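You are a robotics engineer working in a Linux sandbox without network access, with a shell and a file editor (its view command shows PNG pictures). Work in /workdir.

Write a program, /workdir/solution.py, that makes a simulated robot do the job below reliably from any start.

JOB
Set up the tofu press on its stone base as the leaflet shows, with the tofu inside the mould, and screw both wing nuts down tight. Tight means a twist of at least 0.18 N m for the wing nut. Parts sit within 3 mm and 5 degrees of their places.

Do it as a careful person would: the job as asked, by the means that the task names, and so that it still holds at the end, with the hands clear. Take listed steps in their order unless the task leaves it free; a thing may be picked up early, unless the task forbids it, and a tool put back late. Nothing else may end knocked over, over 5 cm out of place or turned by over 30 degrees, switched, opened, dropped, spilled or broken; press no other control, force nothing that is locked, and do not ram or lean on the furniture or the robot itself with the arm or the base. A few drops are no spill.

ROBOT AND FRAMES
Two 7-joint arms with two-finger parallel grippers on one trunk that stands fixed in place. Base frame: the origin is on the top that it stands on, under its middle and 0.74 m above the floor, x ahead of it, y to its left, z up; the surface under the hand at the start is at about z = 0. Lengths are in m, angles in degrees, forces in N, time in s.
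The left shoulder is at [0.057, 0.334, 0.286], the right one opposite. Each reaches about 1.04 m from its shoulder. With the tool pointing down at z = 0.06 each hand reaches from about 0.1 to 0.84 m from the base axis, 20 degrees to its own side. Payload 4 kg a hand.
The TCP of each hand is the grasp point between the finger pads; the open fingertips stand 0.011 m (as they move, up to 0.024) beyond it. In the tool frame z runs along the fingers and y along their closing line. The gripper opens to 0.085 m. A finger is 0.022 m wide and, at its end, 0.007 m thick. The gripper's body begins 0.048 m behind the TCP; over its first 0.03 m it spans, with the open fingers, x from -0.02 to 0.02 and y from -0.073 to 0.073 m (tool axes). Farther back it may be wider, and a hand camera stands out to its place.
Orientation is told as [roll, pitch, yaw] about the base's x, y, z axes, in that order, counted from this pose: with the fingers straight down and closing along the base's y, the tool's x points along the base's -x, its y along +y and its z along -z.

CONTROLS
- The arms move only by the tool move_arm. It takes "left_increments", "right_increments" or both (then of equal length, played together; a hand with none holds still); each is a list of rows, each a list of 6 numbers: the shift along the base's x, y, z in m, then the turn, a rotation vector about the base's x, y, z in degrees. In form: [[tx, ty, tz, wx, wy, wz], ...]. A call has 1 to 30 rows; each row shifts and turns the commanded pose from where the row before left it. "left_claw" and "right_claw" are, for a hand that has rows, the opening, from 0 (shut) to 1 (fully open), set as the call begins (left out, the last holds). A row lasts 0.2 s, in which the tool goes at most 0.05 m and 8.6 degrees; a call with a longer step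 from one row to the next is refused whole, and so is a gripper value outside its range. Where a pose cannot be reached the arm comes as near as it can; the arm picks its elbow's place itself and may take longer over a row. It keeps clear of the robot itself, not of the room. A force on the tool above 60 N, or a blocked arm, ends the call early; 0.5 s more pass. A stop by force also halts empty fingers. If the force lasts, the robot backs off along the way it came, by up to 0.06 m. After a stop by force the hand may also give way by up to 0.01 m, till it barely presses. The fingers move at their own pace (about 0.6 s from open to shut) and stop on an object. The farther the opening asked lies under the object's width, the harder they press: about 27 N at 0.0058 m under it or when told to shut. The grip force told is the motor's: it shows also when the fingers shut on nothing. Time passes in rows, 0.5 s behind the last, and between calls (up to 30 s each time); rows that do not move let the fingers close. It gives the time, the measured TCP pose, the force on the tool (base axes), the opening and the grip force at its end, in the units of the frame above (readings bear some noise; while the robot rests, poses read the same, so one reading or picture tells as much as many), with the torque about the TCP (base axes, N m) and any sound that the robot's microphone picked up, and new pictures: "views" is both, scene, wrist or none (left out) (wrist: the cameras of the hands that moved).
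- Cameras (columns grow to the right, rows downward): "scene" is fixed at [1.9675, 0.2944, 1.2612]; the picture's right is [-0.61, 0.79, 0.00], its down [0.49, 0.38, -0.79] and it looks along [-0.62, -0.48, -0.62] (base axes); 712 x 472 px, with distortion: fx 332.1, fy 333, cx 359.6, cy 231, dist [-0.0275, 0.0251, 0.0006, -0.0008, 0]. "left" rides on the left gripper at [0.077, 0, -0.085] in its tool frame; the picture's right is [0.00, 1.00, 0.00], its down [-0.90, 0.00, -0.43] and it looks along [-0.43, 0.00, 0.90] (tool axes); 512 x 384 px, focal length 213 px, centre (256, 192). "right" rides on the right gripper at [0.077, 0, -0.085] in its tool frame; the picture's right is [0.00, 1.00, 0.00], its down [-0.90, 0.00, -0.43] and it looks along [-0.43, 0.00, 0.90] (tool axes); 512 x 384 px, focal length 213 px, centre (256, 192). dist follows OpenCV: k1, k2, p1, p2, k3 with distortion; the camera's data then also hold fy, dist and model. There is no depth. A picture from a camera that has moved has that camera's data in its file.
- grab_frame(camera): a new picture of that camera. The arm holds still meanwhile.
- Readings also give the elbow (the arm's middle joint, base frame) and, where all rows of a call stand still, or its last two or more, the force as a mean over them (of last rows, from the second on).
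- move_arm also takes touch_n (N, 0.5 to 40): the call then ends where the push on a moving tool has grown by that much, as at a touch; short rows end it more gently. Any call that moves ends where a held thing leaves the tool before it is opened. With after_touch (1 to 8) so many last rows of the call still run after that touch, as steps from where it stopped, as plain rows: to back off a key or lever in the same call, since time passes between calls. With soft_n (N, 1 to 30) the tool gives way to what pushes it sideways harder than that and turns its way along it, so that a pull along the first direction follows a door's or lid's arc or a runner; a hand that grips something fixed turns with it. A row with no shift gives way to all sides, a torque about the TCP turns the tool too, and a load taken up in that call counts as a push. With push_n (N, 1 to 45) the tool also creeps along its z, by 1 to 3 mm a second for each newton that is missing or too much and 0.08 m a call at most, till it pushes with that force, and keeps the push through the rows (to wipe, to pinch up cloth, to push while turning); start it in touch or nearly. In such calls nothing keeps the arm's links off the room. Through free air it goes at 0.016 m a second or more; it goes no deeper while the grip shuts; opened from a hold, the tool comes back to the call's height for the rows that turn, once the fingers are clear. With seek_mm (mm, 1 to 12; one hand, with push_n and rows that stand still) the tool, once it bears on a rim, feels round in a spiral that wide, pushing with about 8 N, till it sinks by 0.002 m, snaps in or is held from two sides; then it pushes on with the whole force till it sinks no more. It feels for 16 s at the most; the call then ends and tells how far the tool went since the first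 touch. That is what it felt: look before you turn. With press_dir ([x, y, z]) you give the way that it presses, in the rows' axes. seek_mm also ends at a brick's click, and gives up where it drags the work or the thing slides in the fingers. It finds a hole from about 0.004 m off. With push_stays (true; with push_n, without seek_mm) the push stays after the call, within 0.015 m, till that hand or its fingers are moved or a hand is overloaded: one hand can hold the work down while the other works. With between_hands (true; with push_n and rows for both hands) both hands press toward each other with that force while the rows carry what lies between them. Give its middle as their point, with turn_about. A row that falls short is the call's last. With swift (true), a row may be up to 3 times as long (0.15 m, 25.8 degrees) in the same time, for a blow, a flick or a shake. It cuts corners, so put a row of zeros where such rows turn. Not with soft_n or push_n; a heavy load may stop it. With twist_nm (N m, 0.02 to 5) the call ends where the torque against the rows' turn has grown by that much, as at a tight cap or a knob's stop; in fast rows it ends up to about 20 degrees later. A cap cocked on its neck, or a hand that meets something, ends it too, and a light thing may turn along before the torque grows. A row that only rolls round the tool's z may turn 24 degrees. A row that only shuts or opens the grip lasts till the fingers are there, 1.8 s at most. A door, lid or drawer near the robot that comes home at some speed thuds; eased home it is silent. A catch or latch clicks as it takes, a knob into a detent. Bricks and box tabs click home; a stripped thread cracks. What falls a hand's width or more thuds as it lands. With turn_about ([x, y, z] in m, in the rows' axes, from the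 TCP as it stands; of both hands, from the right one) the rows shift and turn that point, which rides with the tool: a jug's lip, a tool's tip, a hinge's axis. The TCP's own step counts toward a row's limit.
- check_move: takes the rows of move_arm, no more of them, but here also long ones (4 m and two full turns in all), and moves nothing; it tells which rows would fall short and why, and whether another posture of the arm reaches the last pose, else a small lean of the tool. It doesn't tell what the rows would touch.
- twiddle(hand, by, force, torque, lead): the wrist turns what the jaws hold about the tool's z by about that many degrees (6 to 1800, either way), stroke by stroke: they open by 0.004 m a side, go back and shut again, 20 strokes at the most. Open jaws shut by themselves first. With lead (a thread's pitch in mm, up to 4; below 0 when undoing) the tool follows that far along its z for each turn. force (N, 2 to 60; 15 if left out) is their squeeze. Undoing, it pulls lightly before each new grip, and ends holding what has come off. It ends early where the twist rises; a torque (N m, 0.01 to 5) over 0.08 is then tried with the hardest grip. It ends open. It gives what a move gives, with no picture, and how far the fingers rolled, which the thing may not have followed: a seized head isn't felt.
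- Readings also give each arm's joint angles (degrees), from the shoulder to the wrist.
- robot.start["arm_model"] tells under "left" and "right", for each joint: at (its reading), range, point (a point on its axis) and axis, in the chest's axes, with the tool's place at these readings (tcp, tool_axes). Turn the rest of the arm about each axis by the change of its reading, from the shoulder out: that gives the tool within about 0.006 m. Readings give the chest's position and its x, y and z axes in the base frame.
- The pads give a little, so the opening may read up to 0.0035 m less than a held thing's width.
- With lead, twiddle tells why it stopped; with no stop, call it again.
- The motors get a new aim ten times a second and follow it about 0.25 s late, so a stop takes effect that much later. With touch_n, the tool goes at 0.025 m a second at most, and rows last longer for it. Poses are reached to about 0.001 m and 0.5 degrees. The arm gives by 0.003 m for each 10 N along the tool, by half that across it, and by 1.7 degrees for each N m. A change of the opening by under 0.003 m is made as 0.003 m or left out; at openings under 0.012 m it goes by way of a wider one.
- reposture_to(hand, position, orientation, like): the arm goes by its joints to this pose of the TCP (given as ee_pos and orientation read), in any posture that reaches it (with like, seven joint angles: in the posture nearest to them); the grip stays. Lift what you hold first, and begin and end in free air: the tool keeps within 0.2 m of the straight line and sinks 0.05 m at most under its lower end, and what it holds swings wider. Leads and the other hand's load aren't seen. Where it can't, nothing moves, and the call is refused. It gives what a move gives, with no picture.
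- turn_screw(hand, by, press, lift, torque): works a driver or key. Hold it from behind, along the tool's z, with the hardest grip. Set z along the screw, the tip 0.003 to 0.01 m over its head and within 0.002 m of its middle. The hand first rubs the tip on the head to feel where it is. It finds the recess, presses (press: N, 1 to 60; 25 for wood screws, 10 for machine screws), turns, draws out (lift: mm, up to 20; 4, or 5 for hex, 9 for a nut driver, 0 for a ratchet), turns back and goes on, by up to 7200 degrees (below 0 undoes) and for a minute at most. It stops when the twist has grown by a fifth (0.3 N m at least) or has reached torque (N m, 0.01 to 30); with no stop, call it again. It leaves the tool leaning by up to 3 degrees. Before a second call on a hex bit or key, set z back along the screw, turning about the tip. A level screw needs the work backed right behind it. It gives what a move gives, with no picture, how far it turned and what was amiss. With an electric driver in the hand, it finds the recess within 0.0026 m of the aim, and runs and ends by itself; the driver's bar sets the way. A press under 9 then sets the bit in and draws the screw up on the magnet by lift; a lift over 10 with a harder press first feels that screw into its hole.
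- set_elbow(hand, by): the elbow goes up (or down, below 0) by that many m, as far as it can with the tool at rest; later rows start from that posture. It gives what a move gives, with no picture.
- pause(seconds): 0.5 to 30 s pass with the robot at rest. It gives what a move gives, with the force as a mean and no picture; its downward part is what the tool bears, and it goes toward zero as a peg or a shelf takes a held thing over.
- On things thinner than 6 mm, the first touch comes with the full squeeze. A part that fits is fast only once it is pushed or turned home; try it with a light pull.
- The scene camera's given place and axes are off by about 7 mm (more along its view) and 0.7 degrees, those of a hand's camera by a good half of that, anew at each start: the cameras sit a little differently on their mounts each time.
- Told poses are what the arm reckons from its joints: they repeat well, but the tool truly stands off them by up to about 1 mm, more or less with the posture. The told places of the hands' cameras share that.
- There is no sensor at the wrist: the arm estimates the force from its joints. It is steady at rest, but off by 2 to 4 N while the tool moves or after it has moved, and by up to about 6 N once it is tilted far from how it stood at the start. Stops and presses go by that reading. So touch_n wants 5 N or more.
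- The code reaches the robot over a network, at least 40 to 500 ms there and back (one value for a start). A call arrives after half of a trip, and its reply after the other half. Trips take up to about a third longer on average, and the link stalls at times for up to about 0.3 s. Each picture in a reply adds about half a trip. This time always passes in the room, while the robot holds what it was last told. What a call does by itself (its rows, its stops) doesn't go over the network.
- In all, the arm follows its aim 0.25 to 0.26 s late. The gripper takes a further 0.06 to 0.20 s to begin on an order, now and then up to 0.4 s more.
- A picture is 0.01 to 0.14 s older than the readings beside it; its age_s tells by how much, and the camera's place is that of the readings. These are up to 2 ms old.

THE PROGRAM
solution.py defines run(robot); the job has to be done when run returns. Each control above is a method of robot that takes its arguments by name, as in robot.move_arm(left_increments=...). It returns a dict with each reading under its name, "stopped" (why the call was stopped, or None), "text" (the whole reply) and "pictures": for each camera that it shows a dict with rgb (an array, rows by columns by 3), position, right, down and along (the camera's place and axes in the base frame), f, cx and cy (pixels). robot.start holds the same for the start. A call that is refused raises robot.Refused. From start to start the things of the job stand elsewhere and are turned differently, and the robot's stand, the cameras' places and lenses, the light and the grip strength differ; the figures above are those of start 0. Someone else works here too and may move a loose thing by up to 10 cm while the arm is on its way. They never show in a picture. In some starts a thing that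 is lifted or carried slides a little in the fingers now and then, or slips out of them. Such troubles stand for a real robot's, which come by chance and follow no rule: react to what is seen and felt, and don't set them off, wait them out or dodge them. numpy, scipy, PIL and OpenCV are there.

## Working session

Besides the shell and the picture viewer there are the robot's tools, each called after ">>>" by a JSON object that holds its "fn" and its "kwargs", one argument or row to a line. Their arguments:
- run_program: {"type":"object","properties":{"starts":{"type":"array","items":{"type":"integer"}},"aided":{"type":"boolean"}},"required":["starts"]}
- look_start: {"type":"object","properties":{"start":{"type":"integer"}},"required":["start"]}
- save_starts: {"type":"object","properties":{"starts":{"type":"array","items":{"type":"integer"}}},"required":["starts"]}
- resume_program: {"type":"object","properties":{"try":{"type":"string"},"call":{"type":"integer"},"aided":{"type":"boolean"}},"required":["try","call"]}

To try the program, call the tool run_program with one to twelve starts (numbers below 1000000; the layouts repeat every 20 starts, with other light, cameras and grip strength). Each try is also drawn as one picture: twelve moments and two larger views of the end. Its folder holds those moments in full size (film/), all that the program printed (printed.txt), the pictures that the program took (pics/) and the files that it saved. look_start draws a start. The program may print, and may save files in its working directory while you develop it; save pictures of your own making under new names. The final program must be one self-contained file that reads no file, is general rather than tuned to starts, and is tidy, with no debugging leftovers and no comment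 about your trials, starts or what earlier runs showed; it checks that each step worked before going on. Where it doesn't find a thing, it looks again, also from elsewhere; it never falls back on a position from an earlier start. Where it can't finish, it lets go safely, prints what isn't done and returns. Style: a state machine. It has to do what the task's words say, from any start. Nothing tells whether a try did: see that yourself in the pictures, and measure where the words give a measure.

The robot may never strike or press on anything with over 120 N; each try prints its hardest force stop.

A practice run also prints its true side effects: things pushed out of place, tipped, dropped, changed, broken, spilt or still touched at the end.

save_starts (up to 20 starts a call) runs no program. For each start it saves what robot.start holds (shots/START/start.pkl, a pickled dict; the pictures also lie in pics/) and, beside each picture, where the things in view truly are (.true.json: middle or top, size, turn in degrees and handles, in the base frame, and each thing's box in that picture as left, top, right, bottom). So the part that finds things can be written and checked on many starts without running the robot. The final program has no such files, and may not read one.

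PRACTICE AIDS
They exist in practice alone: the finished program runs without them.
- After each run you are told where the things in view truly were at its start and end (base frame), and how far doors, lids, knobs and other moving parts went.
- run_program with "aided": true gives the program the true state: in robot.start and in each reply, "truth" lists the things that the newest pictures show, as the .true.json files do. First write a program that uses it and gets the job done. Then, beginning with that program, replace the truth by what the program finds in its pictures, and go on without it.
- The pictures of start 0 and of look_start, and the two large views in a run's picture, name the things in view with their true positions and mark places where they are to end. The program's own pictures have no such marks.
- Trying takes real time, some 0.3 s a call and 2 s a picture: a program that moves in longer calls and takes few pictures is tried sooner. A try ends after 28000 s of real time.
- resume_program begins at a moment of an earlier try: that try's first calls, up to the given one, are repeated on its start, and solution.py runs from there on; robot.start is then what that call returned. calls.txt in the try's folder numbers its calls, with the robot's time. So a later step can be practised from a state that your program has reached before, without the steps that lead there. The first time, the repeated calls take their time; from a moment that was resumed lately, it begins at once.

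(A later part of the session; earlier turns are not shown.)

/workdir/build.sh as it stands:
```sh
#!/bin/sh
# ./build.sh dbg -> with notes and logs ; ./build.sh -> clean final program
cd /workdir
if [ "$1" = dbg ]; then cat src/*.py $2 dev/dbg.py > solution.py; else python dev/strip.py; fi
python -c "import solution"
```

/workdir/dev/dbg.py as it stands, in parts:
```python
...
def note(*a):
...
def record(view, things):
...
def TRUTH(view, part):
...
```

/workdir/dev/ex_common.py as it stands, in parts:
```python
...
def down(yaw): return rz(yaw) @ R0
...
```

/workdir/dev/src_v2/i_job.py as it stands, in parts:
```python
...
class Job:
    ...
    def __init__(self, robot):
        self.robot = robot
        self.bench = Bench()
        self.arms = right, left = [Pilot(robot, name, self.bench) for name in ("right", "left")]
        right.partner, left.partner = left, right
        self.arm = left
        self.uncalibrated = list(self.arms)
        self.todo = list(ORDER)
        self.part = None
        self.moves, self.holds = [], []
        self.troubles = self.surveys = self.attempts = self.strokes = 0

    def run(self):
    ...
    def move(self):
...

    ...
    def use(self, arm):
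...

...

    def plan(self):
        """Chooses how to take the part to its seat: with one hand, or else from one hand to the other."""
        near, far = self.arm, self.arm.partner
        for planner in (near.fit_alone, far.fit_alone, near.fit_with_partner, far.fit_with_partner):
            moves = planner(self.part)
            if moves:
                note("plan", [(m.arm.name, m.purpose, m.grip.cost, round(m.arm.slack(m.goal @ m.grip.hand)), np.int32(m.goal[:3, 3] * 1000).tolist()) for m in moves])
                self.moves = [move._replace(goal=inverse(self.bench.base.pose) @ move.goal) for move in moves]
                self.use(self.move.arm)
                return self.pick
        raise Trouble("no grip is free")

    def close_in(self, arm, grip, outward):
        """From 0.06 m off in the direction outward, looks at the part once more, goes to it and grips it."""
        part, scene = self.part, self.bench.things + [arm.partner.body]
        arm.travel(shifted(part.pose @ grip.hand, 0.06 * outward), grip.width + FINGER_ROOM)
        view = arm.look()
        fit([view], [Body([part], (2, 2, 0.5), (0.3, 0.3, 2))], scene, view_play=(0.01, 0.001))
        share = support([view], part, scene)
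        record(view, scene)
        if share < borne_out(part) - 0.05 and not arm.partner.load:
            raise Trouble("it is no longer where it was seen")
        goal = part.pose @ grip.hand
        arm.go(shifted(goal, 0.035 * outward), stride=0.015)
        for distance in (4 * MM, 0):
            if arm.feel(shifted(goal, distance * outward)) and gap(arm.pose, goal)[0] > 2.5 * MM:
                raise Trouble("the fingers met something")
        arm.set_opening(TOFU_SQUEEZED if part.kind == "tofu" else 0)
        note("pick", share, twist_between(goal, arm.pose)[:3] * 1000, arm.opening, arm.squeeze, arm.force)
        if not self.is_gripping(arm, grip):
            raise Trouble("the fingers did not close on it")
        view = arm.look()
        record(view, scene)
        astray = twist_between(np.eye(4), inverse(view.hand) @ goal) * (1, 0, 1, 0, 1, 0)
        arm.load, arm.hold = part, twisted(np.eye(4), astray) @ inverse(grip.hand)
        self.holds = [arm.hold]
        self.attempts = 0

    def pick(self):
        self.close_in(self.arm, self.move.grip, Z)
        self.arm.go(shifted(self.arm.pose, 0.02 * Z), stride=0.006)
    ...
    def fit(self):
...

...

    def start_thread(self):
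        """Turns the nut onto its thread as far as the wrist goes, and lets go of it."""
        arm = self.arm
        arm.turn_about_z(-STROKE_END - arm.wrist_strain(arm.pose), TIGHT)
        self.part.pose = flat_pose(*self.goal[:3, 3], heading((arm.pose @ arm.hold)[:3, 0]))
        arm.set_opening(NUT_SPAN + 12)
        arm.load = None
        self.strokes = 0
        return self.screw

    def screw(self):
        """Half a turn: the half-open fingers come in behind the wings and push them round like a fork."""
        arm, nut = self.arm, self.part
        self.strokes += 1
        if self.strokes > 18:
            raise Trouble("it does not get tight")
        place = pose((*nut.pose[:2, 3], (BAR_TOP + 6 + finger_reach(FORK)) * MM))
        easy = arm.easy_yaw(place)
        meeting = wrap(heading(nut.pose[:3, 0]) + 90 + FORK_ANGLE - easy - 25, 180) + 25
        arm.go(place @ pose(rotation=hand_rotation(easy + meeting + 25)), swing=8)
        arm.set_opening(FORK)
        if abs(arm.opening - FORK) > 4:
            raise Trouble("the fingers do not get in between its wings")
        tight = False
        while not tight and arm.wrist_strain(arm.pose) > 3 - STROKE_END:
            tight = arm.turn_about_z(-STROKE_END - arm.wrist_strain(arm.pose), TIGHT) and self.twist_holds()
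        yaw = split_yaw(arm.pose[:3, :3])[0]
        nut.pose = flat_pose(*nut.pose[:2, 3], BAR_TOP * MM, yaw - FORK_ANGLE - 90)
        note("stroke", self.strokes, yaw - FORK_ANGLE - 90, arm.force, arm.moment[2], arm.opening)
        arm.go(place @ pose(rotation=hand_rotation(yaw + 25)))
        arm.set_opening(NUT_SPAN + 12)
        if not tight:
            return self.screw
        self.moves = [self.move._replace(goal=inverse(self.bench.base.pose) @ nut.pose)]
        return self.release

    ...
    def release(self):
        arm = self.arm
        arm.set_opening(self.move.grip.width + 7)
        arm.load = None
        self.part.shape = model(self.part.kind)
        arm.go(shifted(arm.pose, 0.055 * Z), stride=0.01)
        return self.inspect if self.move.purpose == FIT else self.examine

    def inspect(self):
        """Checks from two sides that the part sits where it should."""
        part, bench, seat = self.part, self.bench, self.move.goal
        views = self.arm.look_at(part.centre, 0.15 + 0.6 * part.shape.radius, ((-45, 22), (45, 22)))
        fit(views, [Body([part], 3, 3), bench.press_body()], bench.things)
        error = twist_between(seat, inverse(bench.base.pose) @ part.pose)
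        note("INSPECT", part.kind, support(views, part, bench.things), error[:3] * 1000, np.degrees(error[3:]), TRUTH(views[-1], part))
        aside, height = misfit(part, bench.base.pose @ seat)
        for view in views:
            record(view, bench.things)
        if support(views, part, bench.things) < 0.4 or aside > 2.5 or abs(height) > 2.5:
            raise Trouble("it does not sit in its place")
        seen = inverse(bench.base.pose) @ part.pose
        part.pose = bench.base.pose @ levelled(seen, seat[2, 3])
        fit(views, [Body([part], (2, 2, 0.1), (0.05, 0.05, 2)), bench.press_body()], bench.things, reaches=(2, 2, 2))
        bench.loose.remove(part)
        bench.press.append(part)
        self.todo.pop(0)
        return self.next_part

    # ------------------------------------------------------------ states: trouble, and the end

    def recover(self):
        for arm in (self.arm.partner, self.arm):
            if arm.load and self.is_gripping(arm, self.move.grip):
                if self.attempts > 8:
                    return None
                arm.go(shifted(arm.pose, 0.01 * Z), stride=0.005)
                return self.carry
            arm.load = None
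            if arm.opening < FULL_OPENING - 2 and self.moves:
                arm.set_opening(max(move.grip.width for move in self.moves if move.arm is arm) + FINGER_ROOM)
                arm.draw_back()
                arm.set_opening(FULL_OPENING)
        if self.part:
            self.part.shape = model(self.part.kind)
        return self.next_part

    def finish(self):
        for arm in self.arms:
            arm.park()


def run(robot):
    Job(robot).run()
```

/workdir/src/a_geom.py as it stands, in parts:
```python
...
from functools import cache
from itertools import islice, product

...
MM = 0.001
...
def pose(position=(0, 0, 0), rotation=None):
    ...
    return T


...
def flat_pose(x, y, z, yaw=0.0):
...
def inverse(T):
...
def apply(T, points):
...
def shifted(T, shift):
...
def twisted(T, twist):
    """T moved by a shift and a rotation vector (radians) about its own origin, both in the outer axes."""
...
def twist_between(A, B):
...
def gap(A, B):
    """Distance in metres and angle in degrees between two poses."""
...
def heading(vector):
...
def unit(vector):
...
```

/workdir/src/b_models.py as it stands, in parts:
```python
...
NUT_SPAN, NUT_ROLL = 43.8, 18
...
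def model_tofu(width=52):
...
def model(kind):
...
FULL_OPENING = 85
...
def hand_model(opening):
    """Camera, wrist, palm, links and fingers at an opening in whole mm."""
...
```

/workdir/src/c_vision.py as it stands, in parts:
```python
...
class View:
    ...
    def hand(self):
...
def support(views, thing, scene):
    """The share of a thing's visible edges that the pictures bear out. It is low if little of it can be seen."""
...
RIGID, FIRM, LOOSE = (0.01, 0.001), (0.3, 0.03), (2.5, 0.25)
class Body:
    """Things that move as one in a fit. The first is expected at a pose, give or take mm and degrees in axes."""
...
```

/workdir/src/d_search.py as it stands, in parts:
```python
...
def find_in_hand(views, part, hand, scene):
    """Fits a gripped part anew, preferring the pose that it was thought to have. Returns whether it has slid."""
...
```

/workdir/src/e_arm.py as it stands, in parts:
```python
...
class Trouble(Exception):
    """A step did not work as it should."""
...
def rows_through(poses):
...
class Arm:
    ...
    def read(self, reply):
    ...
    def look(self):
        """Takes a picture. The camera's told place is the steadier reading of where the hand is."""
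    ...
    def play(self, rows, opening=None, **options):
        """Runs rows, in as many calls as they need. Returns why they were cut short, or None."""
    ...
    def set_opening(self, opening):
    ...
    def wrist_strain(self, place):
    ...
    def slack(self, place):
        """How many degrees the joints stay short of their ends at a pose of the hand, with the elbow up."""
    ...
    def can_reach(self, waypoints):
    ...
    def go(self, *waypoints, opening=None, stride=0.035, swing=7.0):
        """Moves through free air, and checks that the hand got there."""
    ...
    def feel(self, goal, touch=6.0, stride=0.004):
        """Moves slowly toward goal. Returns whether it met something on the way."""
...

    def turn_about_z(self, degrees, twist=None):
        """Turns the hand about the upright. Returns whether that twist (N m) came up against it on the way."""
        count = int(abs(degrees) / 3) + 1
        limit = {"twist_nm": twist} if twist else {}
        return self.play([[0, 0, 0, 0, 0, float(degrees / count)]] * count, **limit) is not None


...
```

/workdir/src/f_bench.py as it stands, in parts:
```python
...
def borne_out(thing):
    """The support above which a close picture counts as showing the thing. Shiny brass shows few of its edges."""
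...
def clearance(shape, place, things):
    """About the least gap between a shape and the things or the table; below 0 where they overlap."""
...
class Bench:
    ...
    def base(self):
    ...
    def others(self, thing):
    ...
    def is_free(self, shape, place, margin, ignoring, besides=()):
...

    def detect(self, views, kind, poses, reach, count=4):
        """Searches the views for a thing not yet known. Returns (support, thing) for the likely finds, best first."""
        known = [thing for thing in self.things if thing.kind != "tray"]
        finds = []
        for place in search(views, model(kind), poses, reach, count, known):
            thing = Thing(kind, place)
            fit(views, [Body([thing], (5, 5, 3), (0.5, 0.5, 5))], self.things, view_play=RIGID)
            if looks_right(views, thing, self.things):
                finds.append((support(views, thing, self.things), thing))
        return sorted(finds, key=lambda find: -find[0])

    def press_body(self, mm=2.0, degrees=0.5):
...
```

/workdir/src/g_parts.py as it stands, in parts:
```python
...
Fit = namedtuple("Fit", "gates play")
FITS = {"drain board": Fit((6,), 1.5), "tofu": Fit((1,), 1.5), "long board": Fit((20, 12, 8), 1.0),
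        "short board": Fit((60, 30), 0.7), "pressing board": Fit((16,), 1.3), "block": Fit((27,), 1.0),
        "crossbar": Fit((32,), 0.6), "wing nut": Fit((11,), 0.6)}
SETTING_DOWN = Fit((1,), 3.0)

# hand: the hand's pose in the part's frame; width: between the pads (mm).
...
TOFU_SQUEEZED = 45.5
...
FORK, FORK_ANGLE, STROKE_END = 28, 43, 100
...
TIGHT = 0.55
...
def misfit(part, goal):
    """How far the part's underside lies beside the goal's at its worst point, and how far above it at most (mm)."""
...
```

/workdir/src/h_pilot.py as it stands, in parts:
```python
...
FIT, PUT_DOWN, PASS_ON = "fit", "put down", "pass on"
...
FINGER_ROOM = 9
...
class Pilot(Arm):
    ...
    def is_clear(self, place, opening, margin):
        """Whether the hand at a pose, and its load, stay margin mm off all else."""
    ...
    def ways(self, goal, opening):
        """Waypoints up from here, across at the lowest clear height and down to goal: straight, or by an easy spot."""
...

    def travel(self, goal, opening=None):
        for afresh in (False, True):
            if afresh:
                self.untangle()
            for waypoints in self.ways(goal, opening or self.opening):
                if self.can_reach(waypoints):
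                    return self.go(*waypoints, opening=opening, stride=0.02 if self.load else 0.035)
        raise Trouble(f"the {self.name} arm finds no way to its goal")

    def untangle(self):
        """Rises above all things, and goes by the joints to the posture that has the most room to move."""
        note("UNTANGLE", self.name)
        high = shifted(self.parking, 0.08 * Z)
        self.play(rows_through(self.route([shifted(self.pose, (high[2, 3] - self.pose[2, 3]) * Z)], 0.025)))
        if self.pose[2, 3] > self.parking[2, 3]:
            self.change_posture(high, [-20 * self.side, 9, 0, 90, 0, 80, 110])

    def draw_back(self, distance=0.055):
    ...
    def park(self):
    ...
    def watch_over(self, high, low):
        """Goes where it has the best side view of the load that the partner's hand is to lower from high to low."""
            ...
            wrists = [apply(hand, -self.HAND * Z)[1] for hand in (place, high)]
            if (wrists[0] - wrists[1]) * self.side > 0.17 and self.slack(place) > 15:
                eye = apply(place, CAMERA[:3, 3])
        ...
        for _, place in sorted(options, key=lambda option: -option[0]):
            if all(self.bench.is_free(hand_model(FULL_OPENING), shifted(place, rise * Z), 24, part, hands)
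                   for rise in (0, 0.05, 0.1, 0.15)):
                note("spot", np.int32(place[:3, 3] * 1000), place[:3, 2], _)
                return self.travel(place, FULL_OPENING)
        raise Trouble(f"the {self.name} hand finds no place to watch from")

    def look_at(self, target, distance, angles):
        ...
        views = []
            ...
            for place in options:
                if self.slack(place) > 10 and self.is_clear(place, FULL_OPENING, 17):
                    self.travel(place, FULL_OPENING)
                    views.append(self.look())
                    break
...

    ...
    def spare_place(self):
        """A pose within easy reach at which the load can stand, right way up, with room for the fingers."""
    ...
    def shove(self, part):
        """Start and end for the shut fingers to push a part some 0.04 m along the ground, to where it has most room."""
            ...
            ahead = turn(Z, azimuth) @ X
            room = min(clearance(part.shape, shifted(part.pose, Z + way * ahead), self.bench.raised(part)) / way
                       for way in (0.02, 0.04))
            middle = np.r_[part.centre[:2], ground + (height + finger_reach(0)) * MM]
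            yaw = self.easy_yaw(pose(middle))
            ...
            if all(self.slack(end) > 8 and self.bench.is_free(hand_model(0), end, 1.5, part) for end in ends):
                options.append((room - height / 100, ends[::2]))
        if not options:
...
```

```bash
cd /workdir && cat > dev/ed.py <<'EOF'
def sub(path, old, new):
    s=open(path).read(); assert s.count(old)==1,(path,old,s.count(old)); open(path,'w').write(s.replace(old,new))
def between(path, a, b, new):
    s=open(path).read(); i=s.index(a); j=s.index(b,i) if b else len(s); open(path,'w').write(s[:i]+new+s[j:])
EOF
python - <<'EOF'
exec(open('dev/ed.py').read())
sub('src/h_pilot.py','''            room = min(clearance(part.shape, shifted(part.pose, Z + way * ahead), self.bench.raised(part)) / way
                       for way in (0.02, 0.04))
''','''            room = self.bench.elbow_room(part, part.centre + np.outer((0.01, 0.02, 0.03, 0.04), ahead))
''')
sub('src/h_pilot.py','options.append((room - height / 100, ends[::2]))','options.append((room.min() + room[-1] - height * MM / 10, ends[::2]))')
sub('src/f_bench.py','''    def detect(self''','''    def elbow_room(self, part, spots):
        """For each spot, how far it lies beside the nearest edge of anything but the part."""
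        edges = np.vstack([apply(thing.pose, thing.shape.points) for thing in self.others(part) + self.keep_out])
        return cKDTree(edges[:, :2]).query(spots[:, :2])[0]

    def detect(self''')
J='src/i_job.py'
between(J,'    def plan(self)','    def start_thread','''    def plan(self):
        """Chooses how to take the part to its seat: with one hand, or else from one hand to the other."""
        near, far = self.arm, self.arm.partner
        for planner in (near.fit_alone, far.fit_alone, near.fit_with_partner, far.fit_with_partner):
            moves = planner(self.part)
            if moves:
                note("plan", [(m.arm.name, m.purpose, m.grip.cost, round(m.arm.slack(m.goal @ m.grip.hand)), np.int32(m.goal[:3, 3] * 1000).tolist()) for m in moves])
                self.moves = [move._replace(goal=inverse(self.bench.base.pose) @ move.goal) for move in moves]
                self.use(self.move.arm)
                return self.pick
        if self.part.failed_grips and self.part.kind != "wing nut":
            self.part.failed_grips = []
            return self.plan
        return self.nudge

    def nudge(self):
        """Pushes a part that lies too near to something into the open."""
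        self.nudges += 1
        if self.nudges > 4:
            raise Trouble("no grip is free")
        arm = self.arm
        start, end = arm.shove(self.part)
        arm.travel(shifted(start, 0.04 * Z), 0)
        if not arm.feel(start):
            arm.feel(end, touch=7)
            self.part.pose = shifted(self.part.pose, twist_between(start, arm.pose)[:3] * (0.7, 0.7, 0))
            arm.go(shifted(arm.pose, -4 * MM * unit(end[:3, 3] - start[:3, 3])))
        arm.go(shifted(arm.pose, 0.05 * Z), stride=0.015)
        self.part.failed_grips = []
        return self.examine

    def close_in(self, arm, grip, outward):
        """From 0.06 m off in the direction outward, looks at the part once more, goes to it and grips it."""
        part, giver = self.part, arm.partner
        scene = self.bench.things + [giver.body]
        arm.travel(shifted(part.pose @ grip.hand, 0.06 * outward), grip.width + FINGER_ROOM)
        view = arm.look()
        if giver.load:
            find_in_hand([view], part, giver.pose, scene)
        else:
            fit([view], [Body([part], (2, 2, 0.5), (0.3, 0.3, 2))], scene, view_play=RIGID)
        share = support([view], part, scene)
        record(view, scene)
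        if share < borne_out(part) - (0.2 if giver.load else 0.05):
            raise Trouble("it is no longer where it was seen")
        goal = part.pose @ grip.hand
        part.failed_grips.append(grip)
        arm.go(shifted(goal, 0.035 * outward), stride=0.015)
        for distance in (4 * MM, 0):
            if arm.feel(shifted(goal, distance * outward)) and gap(arm.pose, goal)[0] > 2.5 * MM:
                raise Trouble("the fingers met something")
        arm.set_opening(TOFU_SQUEEZED if part.kind == "tofu" else 0)
        note("pick", share, twist_between(goal, arm.pose)[:3] * 1000, arm.opening, arm.squeeze, arm.force, TRUTH(view, part))
        if not self.is_gripping(arm, grip):
            raise Trouble("the fingers did not close on it")
        part.failed_grips = []
        view = arm.look()
        record(view, scene)
        astray = twist_between(np.eye(4), inverse(view.hand) @ goal) * (1, 0, 1, 0, 1, 0)
        arm.load, arm.hold = part, twisted(np.eye(4), astray) @ inverse(grip.hand)
        self.attempts = 0

    def pick(self):
        self.close_in(self.arm, self.move.grip, Z)
        self.arm.go(shifted(self.arm.pose, 0.02 * Z), stride=0.006)
        return self.carry

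    def is_gripping(self, arm, grip):
        if self.part.kind == "tofu":
            return arm.squeeze > 0.8 and arm.opening < grip.width
        return abs(arm.opening - grip.width) < 4.5

    def follow_load(self):
        """Checks that the part is still in the fingers, and notes where the hand has brought it."""
        self.part.pose = self.arm.pose @ self.arm.hold
        if not self.is_gripping(self.arm, self.move.grip):
            raise Trouble("it slipped out of the fingers")

    def hand_for(self, height):
        """The hand's pose that brings the part so many mm above its goal."""
        return shifted(self.goal, height * MM * Z) @ inverse(self.arm.hold)

    def carry(self):
        height = {FIT: FITS[self.part.kind].gates[0] + 24, PUT_DOWN: 24, PASS_ON: 0}[self.move.purpose]
        self.follow_load()
        self.arm.travel(self.hand_for(height))
        self.follow_load()
        if self.move.purpose == FIT:
            self.arm.partner.watch_over(self.arm.pose, self.hand_for(0))
            self.side_error = None
        return {FIT: self.lower, PUT_DOWN: self.put_down, PASS_ON: self.take_over}[self.move.purpose]

    def take_over(self):
        """The other hand grips the part that is held out to it, and the first lets go."""
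        giver, (taker, grip, _, _) = self.arm, self.moves[1]
        self.close_in(taker, grip, -(self.part.pose @ grip.hand)[:3, 2])
        giver.set_opening(self.moves.pop(0).grip.width + FINGER_ROOM)
        giver.load, self.arm = None, taker
        giver.draw_back(0.07)
        giver.park()
        return self.carry

    def watch(self):
        """Measures, from above and from the side, how the part sits in the hand and where the press is."""
        part, bench, arm = self.part, self.bench, self.arm
        views = top, side = arm.look(), arm.partner.look()
        self.follow_load()
        if part.kind == "tofu":
            part.shape = model_tofu(round(arm.opening))
        scene = bench.things + [arm.body]
        if self.side_error is None:
            fit(views, [bench.press_body()], scene, (5, 4, 3, 3), (RIGID, LOOSE))
        else:
            side.error = self.side_error
        if support([side], bench.base, scene) < 0.35:
            record(side, scene)
            raise Trouble("the press is no longer where it was seen")
        slid = find_in_hand(views, part, top.hand, scene)
        fit(views, [Body([part], 1, (1.5, 2, 2), axes=top.hand[:3, :3]), bench.press_body()], scene, (3, 2, 2),
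            (RIGID, LOOSE))
        self.side_error = side.error
        change = twist_between(arm.hold, inverse(top.hand) @ part.pose)
        arm.hold = twisted(arm.hold, change * (1 if slid else 0.6))
        part.pose = top.hand @ arm.hold
        error = twist_between(self.move.goal, inverse(bench.base.pose) @ part.pose)
        note("  watch", np.array([support([view], thing, scene) for thing in (part, bench.base) for view in views]), "chg", np.r_[change[:3] * 1000, np.degrees(change[3:])].round(1), "err", np.r_[error[:3] * 1000, np.degrees(error[3:])].round(1), "F", round(arm.force[2]), TRUTH(top, part))
        for view in views:
            record(view, scene)
        return misfit(part, self.goal)

    def lower(self):
        """Steers the part down by sight, in small steps wherever it is about to enter a close fit."""
        arm, (gates, play) = self.arm, FITS[self.part.kind]
        aside, height = self.watch()
        hovers = 0
        while height > 0.5:
            gate = max([gate for gate in gates if gate < height + 0.5], default=-9)
            lined_up = aside < play * (0.55 + 0.05 * hovers)
            if height - gate > 10:
                goal = self.hand_for(max(gate + 7, -1.5))
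            elif height - gate > 3.2 or (height > gate and not lined_up):
                goal = self.hand_for(max(height - 2.7, gate + 1.5))
                goal = twisted(goal, twist_between(goal, arm.pose) * (0.35, 0.35, 0, 0.35, 0.35, 0.35))
                hovers += height - gate < 3.2
            else:
                goal = shifted(arm.pose, min(gate - 2.5 - height, -2.5) * MM * Z)
            touched = arm.feel(goal, touch=5)
            aside, height = self.watch()
            if touched and height > 2:
                note("BLOCKED", height)
                return self.try_again
            if touched:
                break
        return self.start_thread if self.part.kind == "wing nut" else self.release

    def try_again(self):
        self.attempts += 1
        if self.attempts > 5:
            raise Trouble("it does not go home")
        self.arm.go(shifted(self.arm.pose, 8 * MM * Z), stride=0.004)
        return self.lower

    def put_down(self):
        self.arm.feel(self.hand_for(-2), touch=5)
        self.part.pose = self.goal
        return self.release

''')
between(J,'    def start_thread','    def screw','''    def start_thread(self):
        """Turns the nut onto its thread as far as the wrist goes, and lets go of it."""
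        arm, nut = self.arm, self.part
        arm.partner.park()
        arm.turn_about_z(-STROKE_END - arm.wrist_strain(arm.pose), TIGHT, about=nut.pose[:3, 3] - arm.pose[:3, 3])
        nut.pose = flat_pose(*self.goal[:3, 3], heading((arm.pose @ arm.hold)[:3, 0]))
        arm.set_opening(NUT_SPAN + 12)
        arm.load = None
        self.strokes = 0
        return self.screw

''')
sub('src/e_arm.py','''    def turn_about_z(self, degrees, twist=None):
        """Turns the hand about the upright. Returns whether that twist (N m) came up against it on the way."""
        count = int(abs(degrees) / 3) + 1
        limit = {"twist_nm": twist} if twist else {}
        return self.play([[0, 0, 0, 0, 0, float(degrees / count)]] * count, **limit) is not None
''','''    def turn_about_z(self, degrees, twist, about=(0, 0)):
        """Turns about an upright that stands so far beside the TCP. Returns whether that twist (N m) came up."""
        axis = pose(self.pose[:3, 3] + (about[0], about[1], 0))
        angles = np.linspace(0, degrees, int(abs(degrees) / 3) + 2)
        poses = [axis @ flat_pose(0, 0, 0, angle) @ inverse(axis) @ self.pose for angle in angles]
        return self.play(rows_through(poses), twist_nm=twist) is not None
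''')
sub(J,'''        arm.go(shifted(arm.pose, 0.055 * Z), stride=0.01)
''','''        arm.go(shifted(arm.pose, 0.055 * Z), stride=0.01)
        arm.partner.park()
''')
sub(J,'''        self.moves, self.holds = [], []
        self.troubles = self.surveys = self.attempts = self.strokes = 0
''','''        self.moves = []
        self.side_error = None
        self.troubles = self.surveys = self.attempts = self.nudges = self.strokes = 0
''')
sub(J,'''        self.todo.pop(0)
''','''        self.todo.pop(0)
        self.nudges = 0
''')
between(J,'    def recover','    def finish','''    def recover(self):
        """Frees the empty hands. A part that is still held is brought to its seat again, or else put down."""
        holder = None
        for arm in (self.arm.partner, self.arm):
            grips_used = [move.grip for move in self.moves if move.arm is arm]
            if arm.load:
                self.part.pose = arm.pose @ arm.hold
                holder = arm if self.is_gripping(arm, grips_used[0]) else None
            if arm is not holder:
                arm.load = None
                if arm.opening < FULL_OPENING - 2:
                    arm.set_opening(max([arm.opening] + [grip.width + FINGER_ROOM for grip in grips_used]))
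                    arm.draw_back()
        if not holder:
            if self.part:
                self.part.shape = model(self.part.kind)
            return self.next_part
        holder.partner.park()
        holder.go(shifted(holder.pose, 0.01 * Z), stride=0.005)
        self.attempts += 2
        if self.attempts > 4 and self.move.purpose == FIT:
            self.moves = [self.move._replace(goal=inverse(self.bench.base.pose) @ holder.spare_place(), purpose=PUT_DOWN)]
        return self.carry

''')
sub('src/g_parts.py','SETTING_DOWN = Fit((1,), 3.0)\n','')
sub('src/a_geom.py','import islice, product','import product')
EOF
./build.sh dbg; python dev/res.py 025_start7; python dev/res.py 025_start4;  python dev/res.py 025_start6
```

```text
{0: ['drain board'], 26: ['drain board'], 52: ['drain board'], 95: ['tofu'], 130: ['long board'], 249: ['long board'], 304: ['short board']}
{0: ['drain board'], 26: ['drain board'], 52: ['drain board'], 68: ['drain board'], 74: ['drain board'], 113: ['tofu'], 148: ['long board'], 209: ['long board'], 256: ['short board'], 303: ['short board'], 352: ['pressing board'], 393: ['block'], 430: ['crossbar'], 483: ['wing nut']}
{0: ['drain board'], 26: ['drain board'], 52: ['drain board'], 92: ['tofu'], 128: ['long board'], 179: ['long board'], 236: ['short board'], 301: ['short board'], 364: ['pressing board'], 372: ['pressing board'], 413: ['block'], 456: ['crossbar'], 497: ['wing nut'], 513: ['wing nut'], 529: ['wing nut'], 545: ['wing nut'], 561: ['wing nut'], 577: ['wing nut']}
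```

>>> {"fn": "run_program", "kwargs": {
  "starts": [7],
  "aided": true
}}

```text
start 7: the program ran to its end; ended at 329 s after 236 calls; force stops 0; side effects: tofu curd is still touched; picture: runs/026_start7/film.png
truly, at the start (base frame, m): stone press base middle [0.515, 0.017, 0.076], turned -36.0 degrees; drain board middle [0.618, -0.279, 0.019], turned 94.0 degrees; block of tofu middle [0.509, -0.336, 0.023], turned 94.0 degrees; pressing board middle [0.428, -0.342, 0.024], turned 94.0 degrees; round pressure block middle [0.515, -0.207, 0.023], turned 121.0 degrees; press crossbar middle [0.525, 0.4, 0.02], turned -180.0 degrees; long mould board middle [0.54, 0.28, 0.035], turned 90.0 degrees; short mould board middle [0.64, 0.28, 0.035], turned 90.0 degrees; long mould board middle [0.49, 0.28, 0.035], turned 90.0 degrees; short mould board middle [0.59, 0.28, 0.035], turned 90.0 degrees; wing nut middle [0.39, -0.189, 0.014], turned 100.0 degrees; wing nut middle [0.436, 0.211, 0.014], turned -141.0 degrees; tofu press leaflet middle [0.248, -0.018, 0.133], turned 91.0 degrees; mould board tray middle [0.525, 0.315, 0.009], turned 90.0 degrees; tofu tray middle [0.538, -0.284, 0.007], turned 94.0 degrees
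truly, at the end (base frame, m): stone press base middle [0.515, 0.017, 0.076], turned -36.0 degrees; drain board middle [0.515, 0.017, 0.036], turned 144.0 degrees; block of tofu middle [0.517, 0.017, 0.081], turned 144.0 degrees; pressing board middle [0.429, -0.342, 0.024], turned 94.0 degrees; round pressure block middle [0.515, -0.207, 0.023], turned 121.0 degrees; press crossbar middle [0.525, 0.4, 0.02], turned -180.0 degrees; long mould board middle [0.54, 0.28, 0.035], turned 90.0 degrees; short mould board middle [0.64, 0.28, 0.035], turned 90.0 degrees; long mould board middle [0.49, 0.28, 0.035], turned 90.0 degrees; short mould board middle [0.59, 0.28, 0.035], turned 90.0 degrees; wing nut middle [0.39, -0.189, 0.014], turned 100.0 degrees; wing nut middle [0.436, 0.211, 0.014], turned -141.0 degrees; tofu press leaflet middle [0.248, -0.018, 0.133], turned 91.0 degrees; mould board tray middle [0.525, 0.315, 0.009], turned 90.0 degrees; tofu tray middle [0.538, -0.284, 0.007], turned 94.0 degrees; patchwork cloth middle [0.321, 0.583, 0.024], its own corners [[0.318, 0.595, 0.006], [0.35, 0.699, 0.006], [0.291, 0.546, 0.031], [0.352, 0.53, 0.014]], 15% lying open
130 tofu: the left arm finds no way to its goal
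141 tofu: the left arm finds no way to its goal
152 tofu: the left arm finds no way to its goal
183 tofu: the left arm finds no way to its goal
194 tofu: the left arm finds no way to its goal
205 tofu: the left arm finds no way to its goal
236 tofu: the left arm finds no way to its goal
```

```bash
cd /workdir && ./n 026_start7 52 141 "$(cat X)" | cut -c1-190
```

```text
 52 cal [(0.84), (0.8), (0.84), (0.81), (0.82)] [-1.17 1.79 2.62 -6.31 -0.55 1.33]
 52 tray [(0.88), (0.61), (0.58), (0.58)] [524.53 314.8 5.28]
 52 crossbar [(0.85), (0.66)] [524.9 400.27 19.84]
 52 long board [(0.79), (0.74), (0.52), (0.48)] [539.73 279.92 34.7]
 52 long board [(0.74), (0.51), (0.48)] [489.69 279.92 34.89]
 52 short board [(0.75), (0.73), (0.51), (0.43)] [639.86 280.26 34.8]
 52 short board [(0.73), (0.51), (0.43), (0.33)] [589.43 279.97 35.]
 52 wing nut [(0.76)] [436.06 210.63 14.36]
 60 examine 0.80 [617.34 -278. 18.7] [0. 0. 1.] T[1 -1 0]/0
 60 plan [('right', 'fit', 0, 47, [514, 16, 21])]
 67 pick 0.82 [-0.37 0.29 -0.06] 14.00 43.60 [-1. -0.8 1.5] T[1 -1 0]/0
 71 spot [545 69 143] [-0.37 -0.65 -0.66] 5.33
 76 watch [0.83 0.79 0.22 0.8] chg [0.2 0.2 -0.1 -0. -0.1 0.2] err [-1. 2.1 29.6 -0. -0.3 -0.3] F 1 T[0 -1 0]/0
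 79 watch [0.82 0.77 0.38 0.79] chg [0.1 0.1 -0.1 -0.1 0.1 0.1] err [0.5 0.1 12.8 0.1 -0.2 0.2] F 1 T[0 -1 0]/0
 82 watch [0.82 0.77 0.34 0.77] chg [0.1 0. -0. -0. 0. 0.] err [0.3 0.1 10.4 0.2 -0.2 0.2] F 2 T[0 -1 1]/0
 85 watch [0.84 0.78 0.39 0.77] chg [-0. -0. 0.1 -0. -0. -0.] err [-0.6 -0.1 8.8 -0.3 0.2 -0.3] F 2 T[0 0 0]/1
 88 watch [0.83 0.78 0.37 0.79] chg [0. 0. 0. -0. 0. 0.] err [-0.2 0. 7.9 -0.2 0.2 0.2] F 1 T[1 -1 0]/0
 91 watch [0.83 0.82 0.34 0.78] chg [0. 0. -0. -0. 0. -0.] err [-0.3 0.1 3.1 -0.2 0.2 0.2] F 2 T[1 0 0]/0
 94 watch [0.83 0.83 0.46 0.79] chg [0. -0.1 -0.2 0.1 0. 0.] err [-0.3 -0.9 -0.3 0.2 -0.1 -0.1] F 5 T[0 -1 0]/0
 105 INSPECT drain board 0.84 [-0.11 -0.83 -0.36] [-0.01 0.03 -0.14] T[0 -1 0]/0
 111 examine 0.90 [508.76 -335.03 22.45] [-0.01 0. 1.] T[0 -1 1]/0
 111 plan [('right', 'fit', 0, 39, [515, 18, 37])]
 118 pick 0.87 [0.78 0.59 0.12] 46.00 3.10 [-0.9 0.1 3.9] T[0 -1 1]/0
 122 spot [591 147 209] [-0.37 -0.65 -0.66] 3.10
 123 check: left hand would fall short: row 4, 5 (row 4: joint 6 at its end (1 is at the shoulder); short by 0.046 m and 20.0 degrees; another posture of the arm reaches 
 124 check: left hand would fall short: row 4, 5, 6, 7 (row 4: joint 6 at its end (1 is at the shoulder); short by 0.006 m and 5.0 degrees; another posture of the arm rea
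 125 check: left hand would fall short: row 5 (row 5: joint 6 at its end (1 is at the shoulder); short by 0.005 m and 3.0 degrees; another posture of the arm reaches the 
 125 UNTANGLE left
 128 check: left hand would fall short: row 4, 5, 6 (row 4: joint 6 at its end (1 is at the shoulder); short by 0.094 m and 41.0 degrees; another posture of the arm reach
 129 check: left hand would fall short: row 4, 5, 6, 7 (row 4: joint 6 at its end (1 is at the shoulder); short by 0.025 m and 24.0 degrees; another posture of the arm re
 130 check: left hand would fall short: row 5, 6, 7 (row 5: joint 6 at its end (1 is at the shoulder); short by 0.055 m and 31.0 degrees; another posture of the arm reach
 130 PRINT tofu: the left arm finds no way to its goal
 133 spot [591 147 209] [-0.37 -0.65 -0.66] 3.10
 134 check: left hand would fall short: row 3, 4, 5, 6 (row 3: joint 6 at its end (1 is at the shoulder); short by 0.009 m and 4.0 degrees; another posture of the arm rea
 135 check: left hand would fall short: row 4, 5, 6, 7 (row 4: joint 6 at its end (1 is at the shoulder); short by 0.026 m and 26.0 degrees; another posture of the arm re
 136 check: left hand would fall short: row 4, 5, 6, 7 (row 4: joint 6 at its end (1 is at the shoulder); short by 0.004 m and 3.0 degrees; another posture of the arm rea
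 136 UNTANGLE left
 139 check: left hand would fall short: row 3, 4, 5, 6 (row 3: joint 6 at its end (1 is at the shoulder); short by 0.009 m and 4.0 degrees; another posture of the arm rea
 140 check: left hand would fall short: row 4, 5, 6, 7 (row 4: joint 6 at its end (1 is at the shoulder); short by 0.026 m and 26.0 degrees; another posture of the arm re
 141 check: left hand would fall short: row 5, 6, 7 (row 5: joint 6 at its end (1 is at the shoulder); short by 0.055 m and 32.0 degrees; another posture of the arm reach
 141 PRINT tofu: the left arm finds no way to its goal
```

```bash
cd /workdir && python - <<'EOF'
exec(open('dev/ed.py').read())
P='src/h_pilot.py'
between(P,'    def travel(self','    def untangle','''    def try_travel(self, goal, opening):
        """Goes to goal if there is a way that the arm can take. Returns whether there was."""
        for waypoints in self.ways(goal, opening or self.opening):
            if self.can_reach(waypoints):
                self.go(*waypoints, opening=opening, stride=0.02 if self.load else 0.035)
                return True
        return False

    def travel(self, goal, opening=None):
        if not self.try_travel(goal, opening):
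            self.untangle()
            if not self.try_travel(goal, opening):
                raise Trouble(f"the {self.name} arm finds no way to its goal")

''')
sub(P,'''0.17 and self.slack(place) > 15:''','''0.17 and min(self.slack(place), self.slack(shifted(place, 0.1 * Z))) > 20:''')
sub(P,'''            if all(self.bench.is_free(hand_model(FULL_OPENING), shifted(place, rise * Z), 24, part, hands)
                   for rise in (0, 0.05, 0.1, 0.15)):
                note("spot", np.int32(place[:3, 3] * 1000), place[:3, 2], _)
                return self.travel(place, FULL_OPENING)
''','''            if all(self.bench.is_free(hand_model(FULL_OPENING), shifted(place, rise * Z), 24, part, hands)
                   for rise in (0, 0.05, 0.1, 0.15)) and self.try_travel(place, FULL_OPENING):
                note("spot", np.int32(place[:3, 3] * 1000), place[:3, 2], _)
                return
''')
sub(P,'''                if self.slack(place) > 10 and self.is_clear(place, FULL_OPENING, 17):
                    self.travel(place, FULL_OPENING)
''','''                if self.slack(place) > 10 and self.is_clear(place, FULL_OPENING, 17) and self.try_travel(place, FULL_OPENING):
''')
EOF
cat > s <<'EOF'
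#!/bin/bash
# ./s RUN : one-line summaries of troubles per start
for d in $(ls -d /workdir/runs/$1_* | sort -V); do echo "== $(basename $d) $(grep -ac INSPECT $d/notes.txt) insp, $(grep -ac check: $d/notes.txt) chk, $(grep -ac UNTANGLE $d/notes.txt) unt, $(grep -ac ' slides ' $d/notes.txt) slid, $(grep -ac ' nudge ' $d/notes.txt) nudge, blocked: $(awk '/^ *[0-9]+ lower/{k=$3$4} /BLOCKED/{gsub(/[^a-z]/,"",k); printf "%s:%d ",substr(k,1,5),$3}' $d/notes.txt) $(grep -a -c 'finish' $d/notes.txt) fin"; grep -aE "PRINT|SOUND|Error" $d/notes.txt | sed -E 's/ +/ /g; s/PRINT //' | cut -c1-${2:-110} | head -${3:-8}; grep -a -A22 Traceback $d/printed.txt | tail -3; done
EOF
./build.sh dbg
```

```text
(no output)
```

>>> {"fn": "run_program", "kwargs": {
  "starts": [7,11],
  "aided": true
}}

```text
start 7: the program ran to its end; ended at 954 s after 632 calls; force stops 0; side effects: none; picture: runs/027_start7/film.png
truly, at the start (base frame, m): stone press base middle [0.515, 0.017, 0.076], turned -36.0 degrees; drain board middle [0.618, -0.279, 0.019], turned 94.0 degrees; block of tofu middle [0.509, -0.336, 0.023], turned 94.0 degrees; pressing board middle [0.428, -0.342, 0.024], turned 94.0 degrees; round pressure block middle [0.515, -0.207, 0.023], turned 121.0 degrees; press crossbar middle [0.525, 0.4, 0.02], turned -180.0 degrees; long mould board middle [0.54, 0.28, 0.035], turned 90.0 degrees; short mould board middle [0.64, 0.28, 0.035], turned 90.0 degrees; long mould board middle [0.49, 0.28, 0.035], turned 90.0 degrees; short mould board middle [0.59, 0.28, 0.035], turned 90.0 degrees; wing nut middle [0.39, -0.189, 0.014], turned 100.0 degrees; wing nut middle [0.436, 0.211, 0.014], turned -141.0 degrees; tofu press leaflet middle [0.248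, -0.018, 0.133], turned 91.0 degrees; mould board tray middle [0.525, 0.315, 0.009], turned 90.0 degrees; tofu tray middle [0.538, -0.284, 0.007], turned 94.0 degrees
truly, at the end (base frame, m): stone press base middle [0.515, 0.017, 0.076], turned -36.0 degrees; drain board middle [0.515, 0.017, 0.036], turned 144.0 degrees; pressing board middle [0.516, 0.017, 0.093], turned 144.0 degrees; round pressure block middle [0.516, 0.016, 0.102], turned 136.0 degrees; press crossbar middle [0.517, 0.336, 0.012], turned 174.0 degrees; long mould board middle [0.496, -0.011, 0.06], turned 145.0 degrees; short mould board middle [0.561, -0.015, 0.06], turned 54.0 degrees; long mould board middle [0.536, 0.044, 0.06], turned 145.0 degrees; short mould board middle [0.471, 0.048, 0.06], turned 54.0 degrees; wing nut middle [0.39, -0.189, 0.014], turned 100.0 degrees; wing nut middle [0.438, 0.213, 0.014], turned -141.0 degrees; mould board tray middle [0.525, 0.315, 0.009], turned 90.0 degrees; flat bamboo basket middle [0.345, 0.595, 0.018], turned 90.0 degrees; patchwork cloth middle [0.321, 0.583, 0.024], its own corners [[0.318, 0.595, 0.006], [0.35, 0.699, 0.006], [0.291, 0.546, 0.031], [0.352, 0.53, 0.014]], 15% lying open; tofu tray middle [0.538, -0.284, 0.007], turned 94.0 degrees
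546 crossbar: the left hand did not reach its goal (stopped in row 13 (left hand): the held thing left the tool; the commanded pose is now the measured one)
554 crossbar: it is not where it was seen
608 crossbar: no grip is free
614 crossbar: no grip is free
620 crossbar: no grip is free
626 crossbar: no grip is free
632 crossbar: no grip is free

start 11: the program ran to its end; ended at 1435 s after 1022 calls; force stops 0; side effects: tofu nut0 is still touched; picture: runs/027_start11/film.png
truly, at the start (base frame, m): stone press base middle [0.501, 0.067, 0.076], turned -145.0 degrees; drain board middle [0.584, -0.218, 0.019], turned 90.0 degrees; block of tofu middle [0.472, -0.268, 0.023], turned 90.0 degrees; pressing board middle [0.391, -0.268, 0.024], turned 90.0 degrees; round pressure block middle [0.49, -0.175, 0.023], turned 2.0 degrees; press crossbar middle [0.475, 0.45, 0.02], turned -180.0 degrees; long mould board middle [0.49, 0.33, 0.035], turned 90.0 degrees; short mould board middle [0.59, 0.33, 0.035], turned 90.0 degrees; long mould board middle [0.44, 0.33, 0.035], turned 90.0 degrees; short mould board middle [0.54, 0.33, 0.035], turned 90.0 degrees; wing nut middle [0.361, -0.146, 0.014], turned -175.0 degrees; wing nut middle [0.342, 0.308, 0.014], turned -135.0 degrees; tofu press leaflet middle [0.189, -0.041, 0.133], turned 93.0 degrees; mould board tray middle [0.475, 0.365, 0.009], turned 90.0 degrees; tofu tray middle [0.504, -0.218, 0.007], turned 90.0 degrees
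truly, at the end (base frame, m): stone press base middle [0.501, 0.067, 0.076], turned -145.0 degrees; drain board middle [0.5, 0.066, 0.036], turned 35.0 degrees; pressing board middle [0.499, 0.066, 0.093], turned 35.0 degrees; round pressure block middle [0.499, 0.066, 0.102], turned -18.0 degrees; press crossbar middle [0.5, 0.067, 0.128], turned -145.0 degrees; long mould board middle [0.48, 0.094, 0.06], turned 35.0 degrees; short mould board middle [0.544, 0.097, 0.06], turned 125.0 degrees; long mould board middle [0.519, 0.038, 0.06], turned 35.0 degrees; short mould board middle [0.454, 0.034, 0.06], turned 124.0 degrees; wing nut middle [0.586, 0.126, 0.191], turned -86.0 degrees; wing nut middle [0.415, 0.008, 0.146], turned -145.0 degrees; mould board tray middle [0.475, 0.365, 0.009], turned 90.0 degrees; tofu tray middle [0.504, -0.218, 0.007], turned 90.0 degrees; tofu press leaflet middle [0.189, -0.041, 0.133], turned 93.0 degrees
773 wing nut: it found no way there; nothing moved
775 wing nut: it found no way there; nothing moved
958 wing nut: the press is no longer where it was seen
969 wing nut: the press is no longer where it was seen
980 wing nut: the press is no longer where it was seen
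1011 wing nut: the press is no longer where it was seen
1022 wing nut: the press is no longer where it was seen
```

```bash
cd /workdir && ./s 027 100 3; ./n 027_start7 52 640 "$(cat X)|watch|spot|nudge|check" | cut -c1-130; echo; ./n 027_start11 720 985 "$(cat X)|stroke|watch" | cut -c1-150
```

```text
== 027_start7 8 insp, 0 chk, 0 unt, 1 slid, 9 nudge, blocked: longb:10  0 fin
 546 SOUND heard: thud
 546 crossbar: the left hand did not reach its goal (stopped in row 13 (left hand): the held thing l
 554 crossbar: it is not where it was seen
== 027_start11 10 insp, 80 chk, 4 unt, 2 slid, 0 nudge, blocked: cross:7  0 fin
 773 wing nut: it found no way there; nothing moved
 775 wing nut: it found no way there; nothing moved
 958 wing nut: the press is no longer where it was seen
 52 cal [(0.85), (0.8), (0.85), (0.8), (0.82)] [-1.22 1.32 2.66 -7.18 -0.46 0.06]
 52 tray [(0.87), (0.61), (0.58), (0.54)] [524.41 314.85 5.2]
 52 crossbar [(0.87), (0.69), (0.67)] [524.66 400.28 19.88]
 52 long board [(0.78), (0.74), (0.57), (0.52)] [539.59 280.23 34.5]
 52 long board [(0.74), (0.56), (0.51), (0.49)] [489.57 279.84 34.92]
 52 short board [(0.74), (0.74), (0.55), (0.44)] [639.67 280.27 34.72]
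 52 short board [(0.74), (0.55), (0.44), (0.32)] [589.31 280.25 34.96]
 52 wing nut [(0.73)] [436.03 210.71 14.36]
 60 examine 0.80 [617.23 -277.99 18.65] [0. 0. 1.] T[1 -1 0]/0
 60 plan [('right', 'fit', 0, 47, [514, 16, 21])]
 67 pick 0.84 [1.04 0.27 -0.18] 14.00 43.30 [-1.1 -0.5 2.7] T[1 -1 0]/0
 102 INSPECT drain board 0.83 [0.14 -0.44 -0.24] [-0.11 0.05 0.08] T[0 -1 0]/0
 108 examine 0.87 [508.93 -334.93 22.36] [-0.01 0. 1.] T[0 -1 1]/0
 108 plan [('right', 'fit', 0, 39, [514, 18, 37])]
 115 pick 0.92 [-0.29 -0.12 0.78] 46.00 2.70 [-1.8 -0.1 3.9] T[1 -1 1]/0
 145 INSPECT tofu 0.87 [0.68 0.46 -0.54] [1.06 -0.25 -0.16] T[1 -1 1]/0
 153 examine 0.84 [539.15 279.87 33.93] [0. 0.01 1.] T[1 0 1]/0
 153 plan [('left', 'fit', 0, 69, [494, -9, 30])]
 160 pick 0.94 [0.3 0.15 0.8] 9.90 44.00 [1. -0.6 1.3] T[1 0 1]/0
 210 INSPECT long board 0.81 [-0.68 0.04 0.28] [-0.07 0.01 0.01] T[1 0 0]/0
 216 examine 0.85 [489.33 280.1 33.91] [0. 0. 1.] T[1 0 1]/0
 216 plan [('left', 'fit', 0, 69, [534, 44, 29])]
 223 pick 0.92 [0.51 0.13 -0.1] 9.90 43.50 [0.5 -0.7 0.9] T[1 0 1]/0
 268 BLOCKED 10.95
 297 INSPECT long board 0.77 [-0.12 -0.47 0.11] [0.07 0.05 0.3] T[1 0 1]/0
 303 examine 0.84 [639.41 280.1 34.65] [0. 0.01 1.] T[1 0 0]/0
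 303 plan [('left', 'fit', 0, 28, [559, -15, 29])]
 310 pick 1.00 [-0.09 0.76 -0.14] 9.90 43.40 [0.4 -0.6 1.9] T[1 0 0]/0
 345 slides [0.57 0.83 0.58 0.54]
 364 INSPECT short board 0.85 [-0.76 -0.32 -0.28] [0.13 0.45 0.05] T[1 0 1]/0
 370 examine 0.88 [589.44 280.01 34.51] [0. 0.01 1.] T[1 0 0]/0
 370 plan [('left', 'fit', 3, 50, [470, 48, 29])]
 377 pick 0.98 [-0.25 -0.33 1.16] 9.90 43.90 [-0.3 -1.5 0.3] T[1 0 1]/0
 431 INSPECT short board 0.89 [0.27 -0.02 -0.17] [-0.16 -0.1 -0.18] T[0 0 1]/0
 439 examine 0.85 [428.08 -340.46 23.08] [-0. 0.01 1.] T[0 -2 1]/0
 439 plan [('right', 'fit', 0, 56, [515, 16, 72])]
 446 pick 0.81 [0. 0.27 -0.12] 16.10 44.20 [-0.7 -1.9 1.9] T[0 -1 1]/0
 479 INSPECT pressing board 0.77 [0.21 0.08 -0.16] [0.5 -0.2 -0.33] T[0 -1 1]/0
 485 examine 0.93 [514.21 -205.64 23.35] [-0. -0. 1.] T[1 -1 0]/0
 485 plan [('right', 'fit', 0, 56, [515, 17, 83])]
 492 pick 0.90 [0.02 -0.59 0.29] 38.90 44.60 [-1.2 -1.3 1.2] T[0 -1 0]/0
 527 INSPECT block 0.89 [-0.27 0.52 0.76] [0.08 0.18 0.14] T[1 -1 0]/0
 535 examine 0.89 [524.72 400.04 19.19] [-0. 0.01 1.] T[0 0 1]/0
 535 plan [('left', 'fit', 0, 81, [514, 17, 120])]
 542 pick 0.93 [-0.27 0.23 0.04] 28.10 43.50 [0.7 -1.4 2.2] T[0 0 1]/0
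 546 stop: stopped in row 13 (left hand): the held thing left the tool; the commanded pose is now the measured one
 546 SOUND heard: thud
 546 PRINT crossbar: the left hand did not reach its goal (stopped in row 13 (left hand): the held thing left the tool; the comman
 554 examine 0.14 [512.37 302.88 186.45] [0.02 0.03 1.] T[10 33 -174]/0
 554 nearby [(0.89), (0.7), (0.67), (0.64)]
 554 PRINT crossbar: it is not where it was seen
 560 examine 0.93 [522.14 335.64 10.5] [0. -0. 1.] T[0 0 2]/0
 572 examine 0.74 [554.04 332.37 10.29] [0. -0. 1.] T[-32 4 2]/0
 584 examine 0.94 [517.15 335.68 10.88] [0. -0. 1.] T[0 0 1]/0
 596 examine 0.75 [535.49 333.8 10.87] [0. -0. 1.] T[-18 2 1]/0
 608 examine 0.68 [557.67 331.56 10.86] [0. 0. 1.] T[-41 4 1]/0
 608 PRINT crossbar: no grip is free
 614 examine 0.69 [556.79 331.86 10.53] [0. -0. 1.] T[-40 4 1]/0
 614 PRINT crossbar: no grip is free
 620 examine 0.68 [556.05 331.9 10.52] [0. -0. 1.] T[-39 4 1]/0
 620 PRINT crossbar: no grip is free
 626 examine 0.72 [556.7 331.93 10.47] [0. -0. 1.] T[-40 4 2]/0
 626 PRINT crossbar: no grip is free
 632 examine 0.68 [555.64 331.83 10.62] [0. -0. 1.] T[-39 4 1]/0
 632 PRINT crossbar: no grip is free
 632 cpu 98.27

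 723 BLOCKED 7.59
 739 INSPECT crossbar 0.79 [0.42 -0.16 -0.74] [-0.52 0.53 0.53] T[0 1 2]/0
 745 examine 0.69 [342.29 307.04 12.6] [0.35 0.94 -0.] T[0 1 1]/90
 745 plan [('left', 'pass on', 2, 35, [438, 264, 99]), ('right', 'fit', 0, 53, [413, 7, 141])]
 752 pick 0.67 [-0.43 -0.82 0.19] 19.50 27.70 [-0.8 0.4 -1.3] T[0 1 1]/90
 755 check: left hand would fall short: row 4, 5, 6, 7 (row 4: joint 4 at its end (1 is at the shoulder); short by 0.003 m and 12.0 degrees; another p
 756 check: left hand would fall short: row 6, 7, 8 (row 6: joint 4 at its end (1 is at the shoulder); short by 0.019 m and 39.0 degrees; another post
 759 take_over wing nut
 766 pick 0.65 [0.1 -0.38 0.83] 43.60 27.60 [-1.3 0.2 0.5] T[0 0 1]/26
 771 UNTANGLE left
 773 PRINT wing nut: it found no way there; nothing moved
 773 UNTANGLE left
 775 PRINT wing nut: it found no way there; nothing moved
 775 UNTANGLE left
 783 spot [387 155 309] [0.13 -0.74 -0.66] 1.58
 809 start_thread wing nut
 900 stop: stopped in row 19 (right hand): the torque grew by the amount asked; the commanded pose is now the measured one
 909 stop: stopped in row 2 (right hand): the held thing left the tool; the commanded pose is now the measured one
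 911 twists [0. 0.2 0.23 0.28 0.35 0.43 0.41 0.46 0.52 0.28 0.71 0.74]
 912 stop: stopped in row 4 (right hand): the held thing left the tool; the commanded pose is now the measured one
 922 INSPECT wing nut 0.50 [0.36 -0.53 -2.24] [0.27 -0.08 0.93] T[-1 1 2]/0
 928 examine 0.65 [362.1 -147.49 11.91] [0.24 0.97 0.02] T[-1 1 2]/90
 928 plan [('right', 'pass on', 2, 56, [517, -267, 101]), ('left', 'fit', 0, 50, [587, 124, 141])]
 935 pick 0.74 [0.64 0.66 1.12] 19.10 28.00 [0.3 1.5 3.6] T[0 2 2]/90
 939 take_over wing nut
 942 slides [0.34 0.41 0.25 0.18]
 946 pick 0.41 [0.08 -0.06 0.83] 43.60 27.70 [-2.1 -0.1 -0.6] T[1 0 0]/46
 956 spot [512 -6 310] [0.37 0.65 -0.66] 2.40
 958 PRINT wing nut: the press is no longer where it was seen
 967 spot [510 -6 309] [0.37 0.65 -0.66] 2.42
 969 PRINT wing nut: the press is no longer where it was seen
 978 spot [510 -6 309] [0.37 0.65 -0.66] 2.40
 980 PRINT wing nut: the press is no longer where it was seen
```

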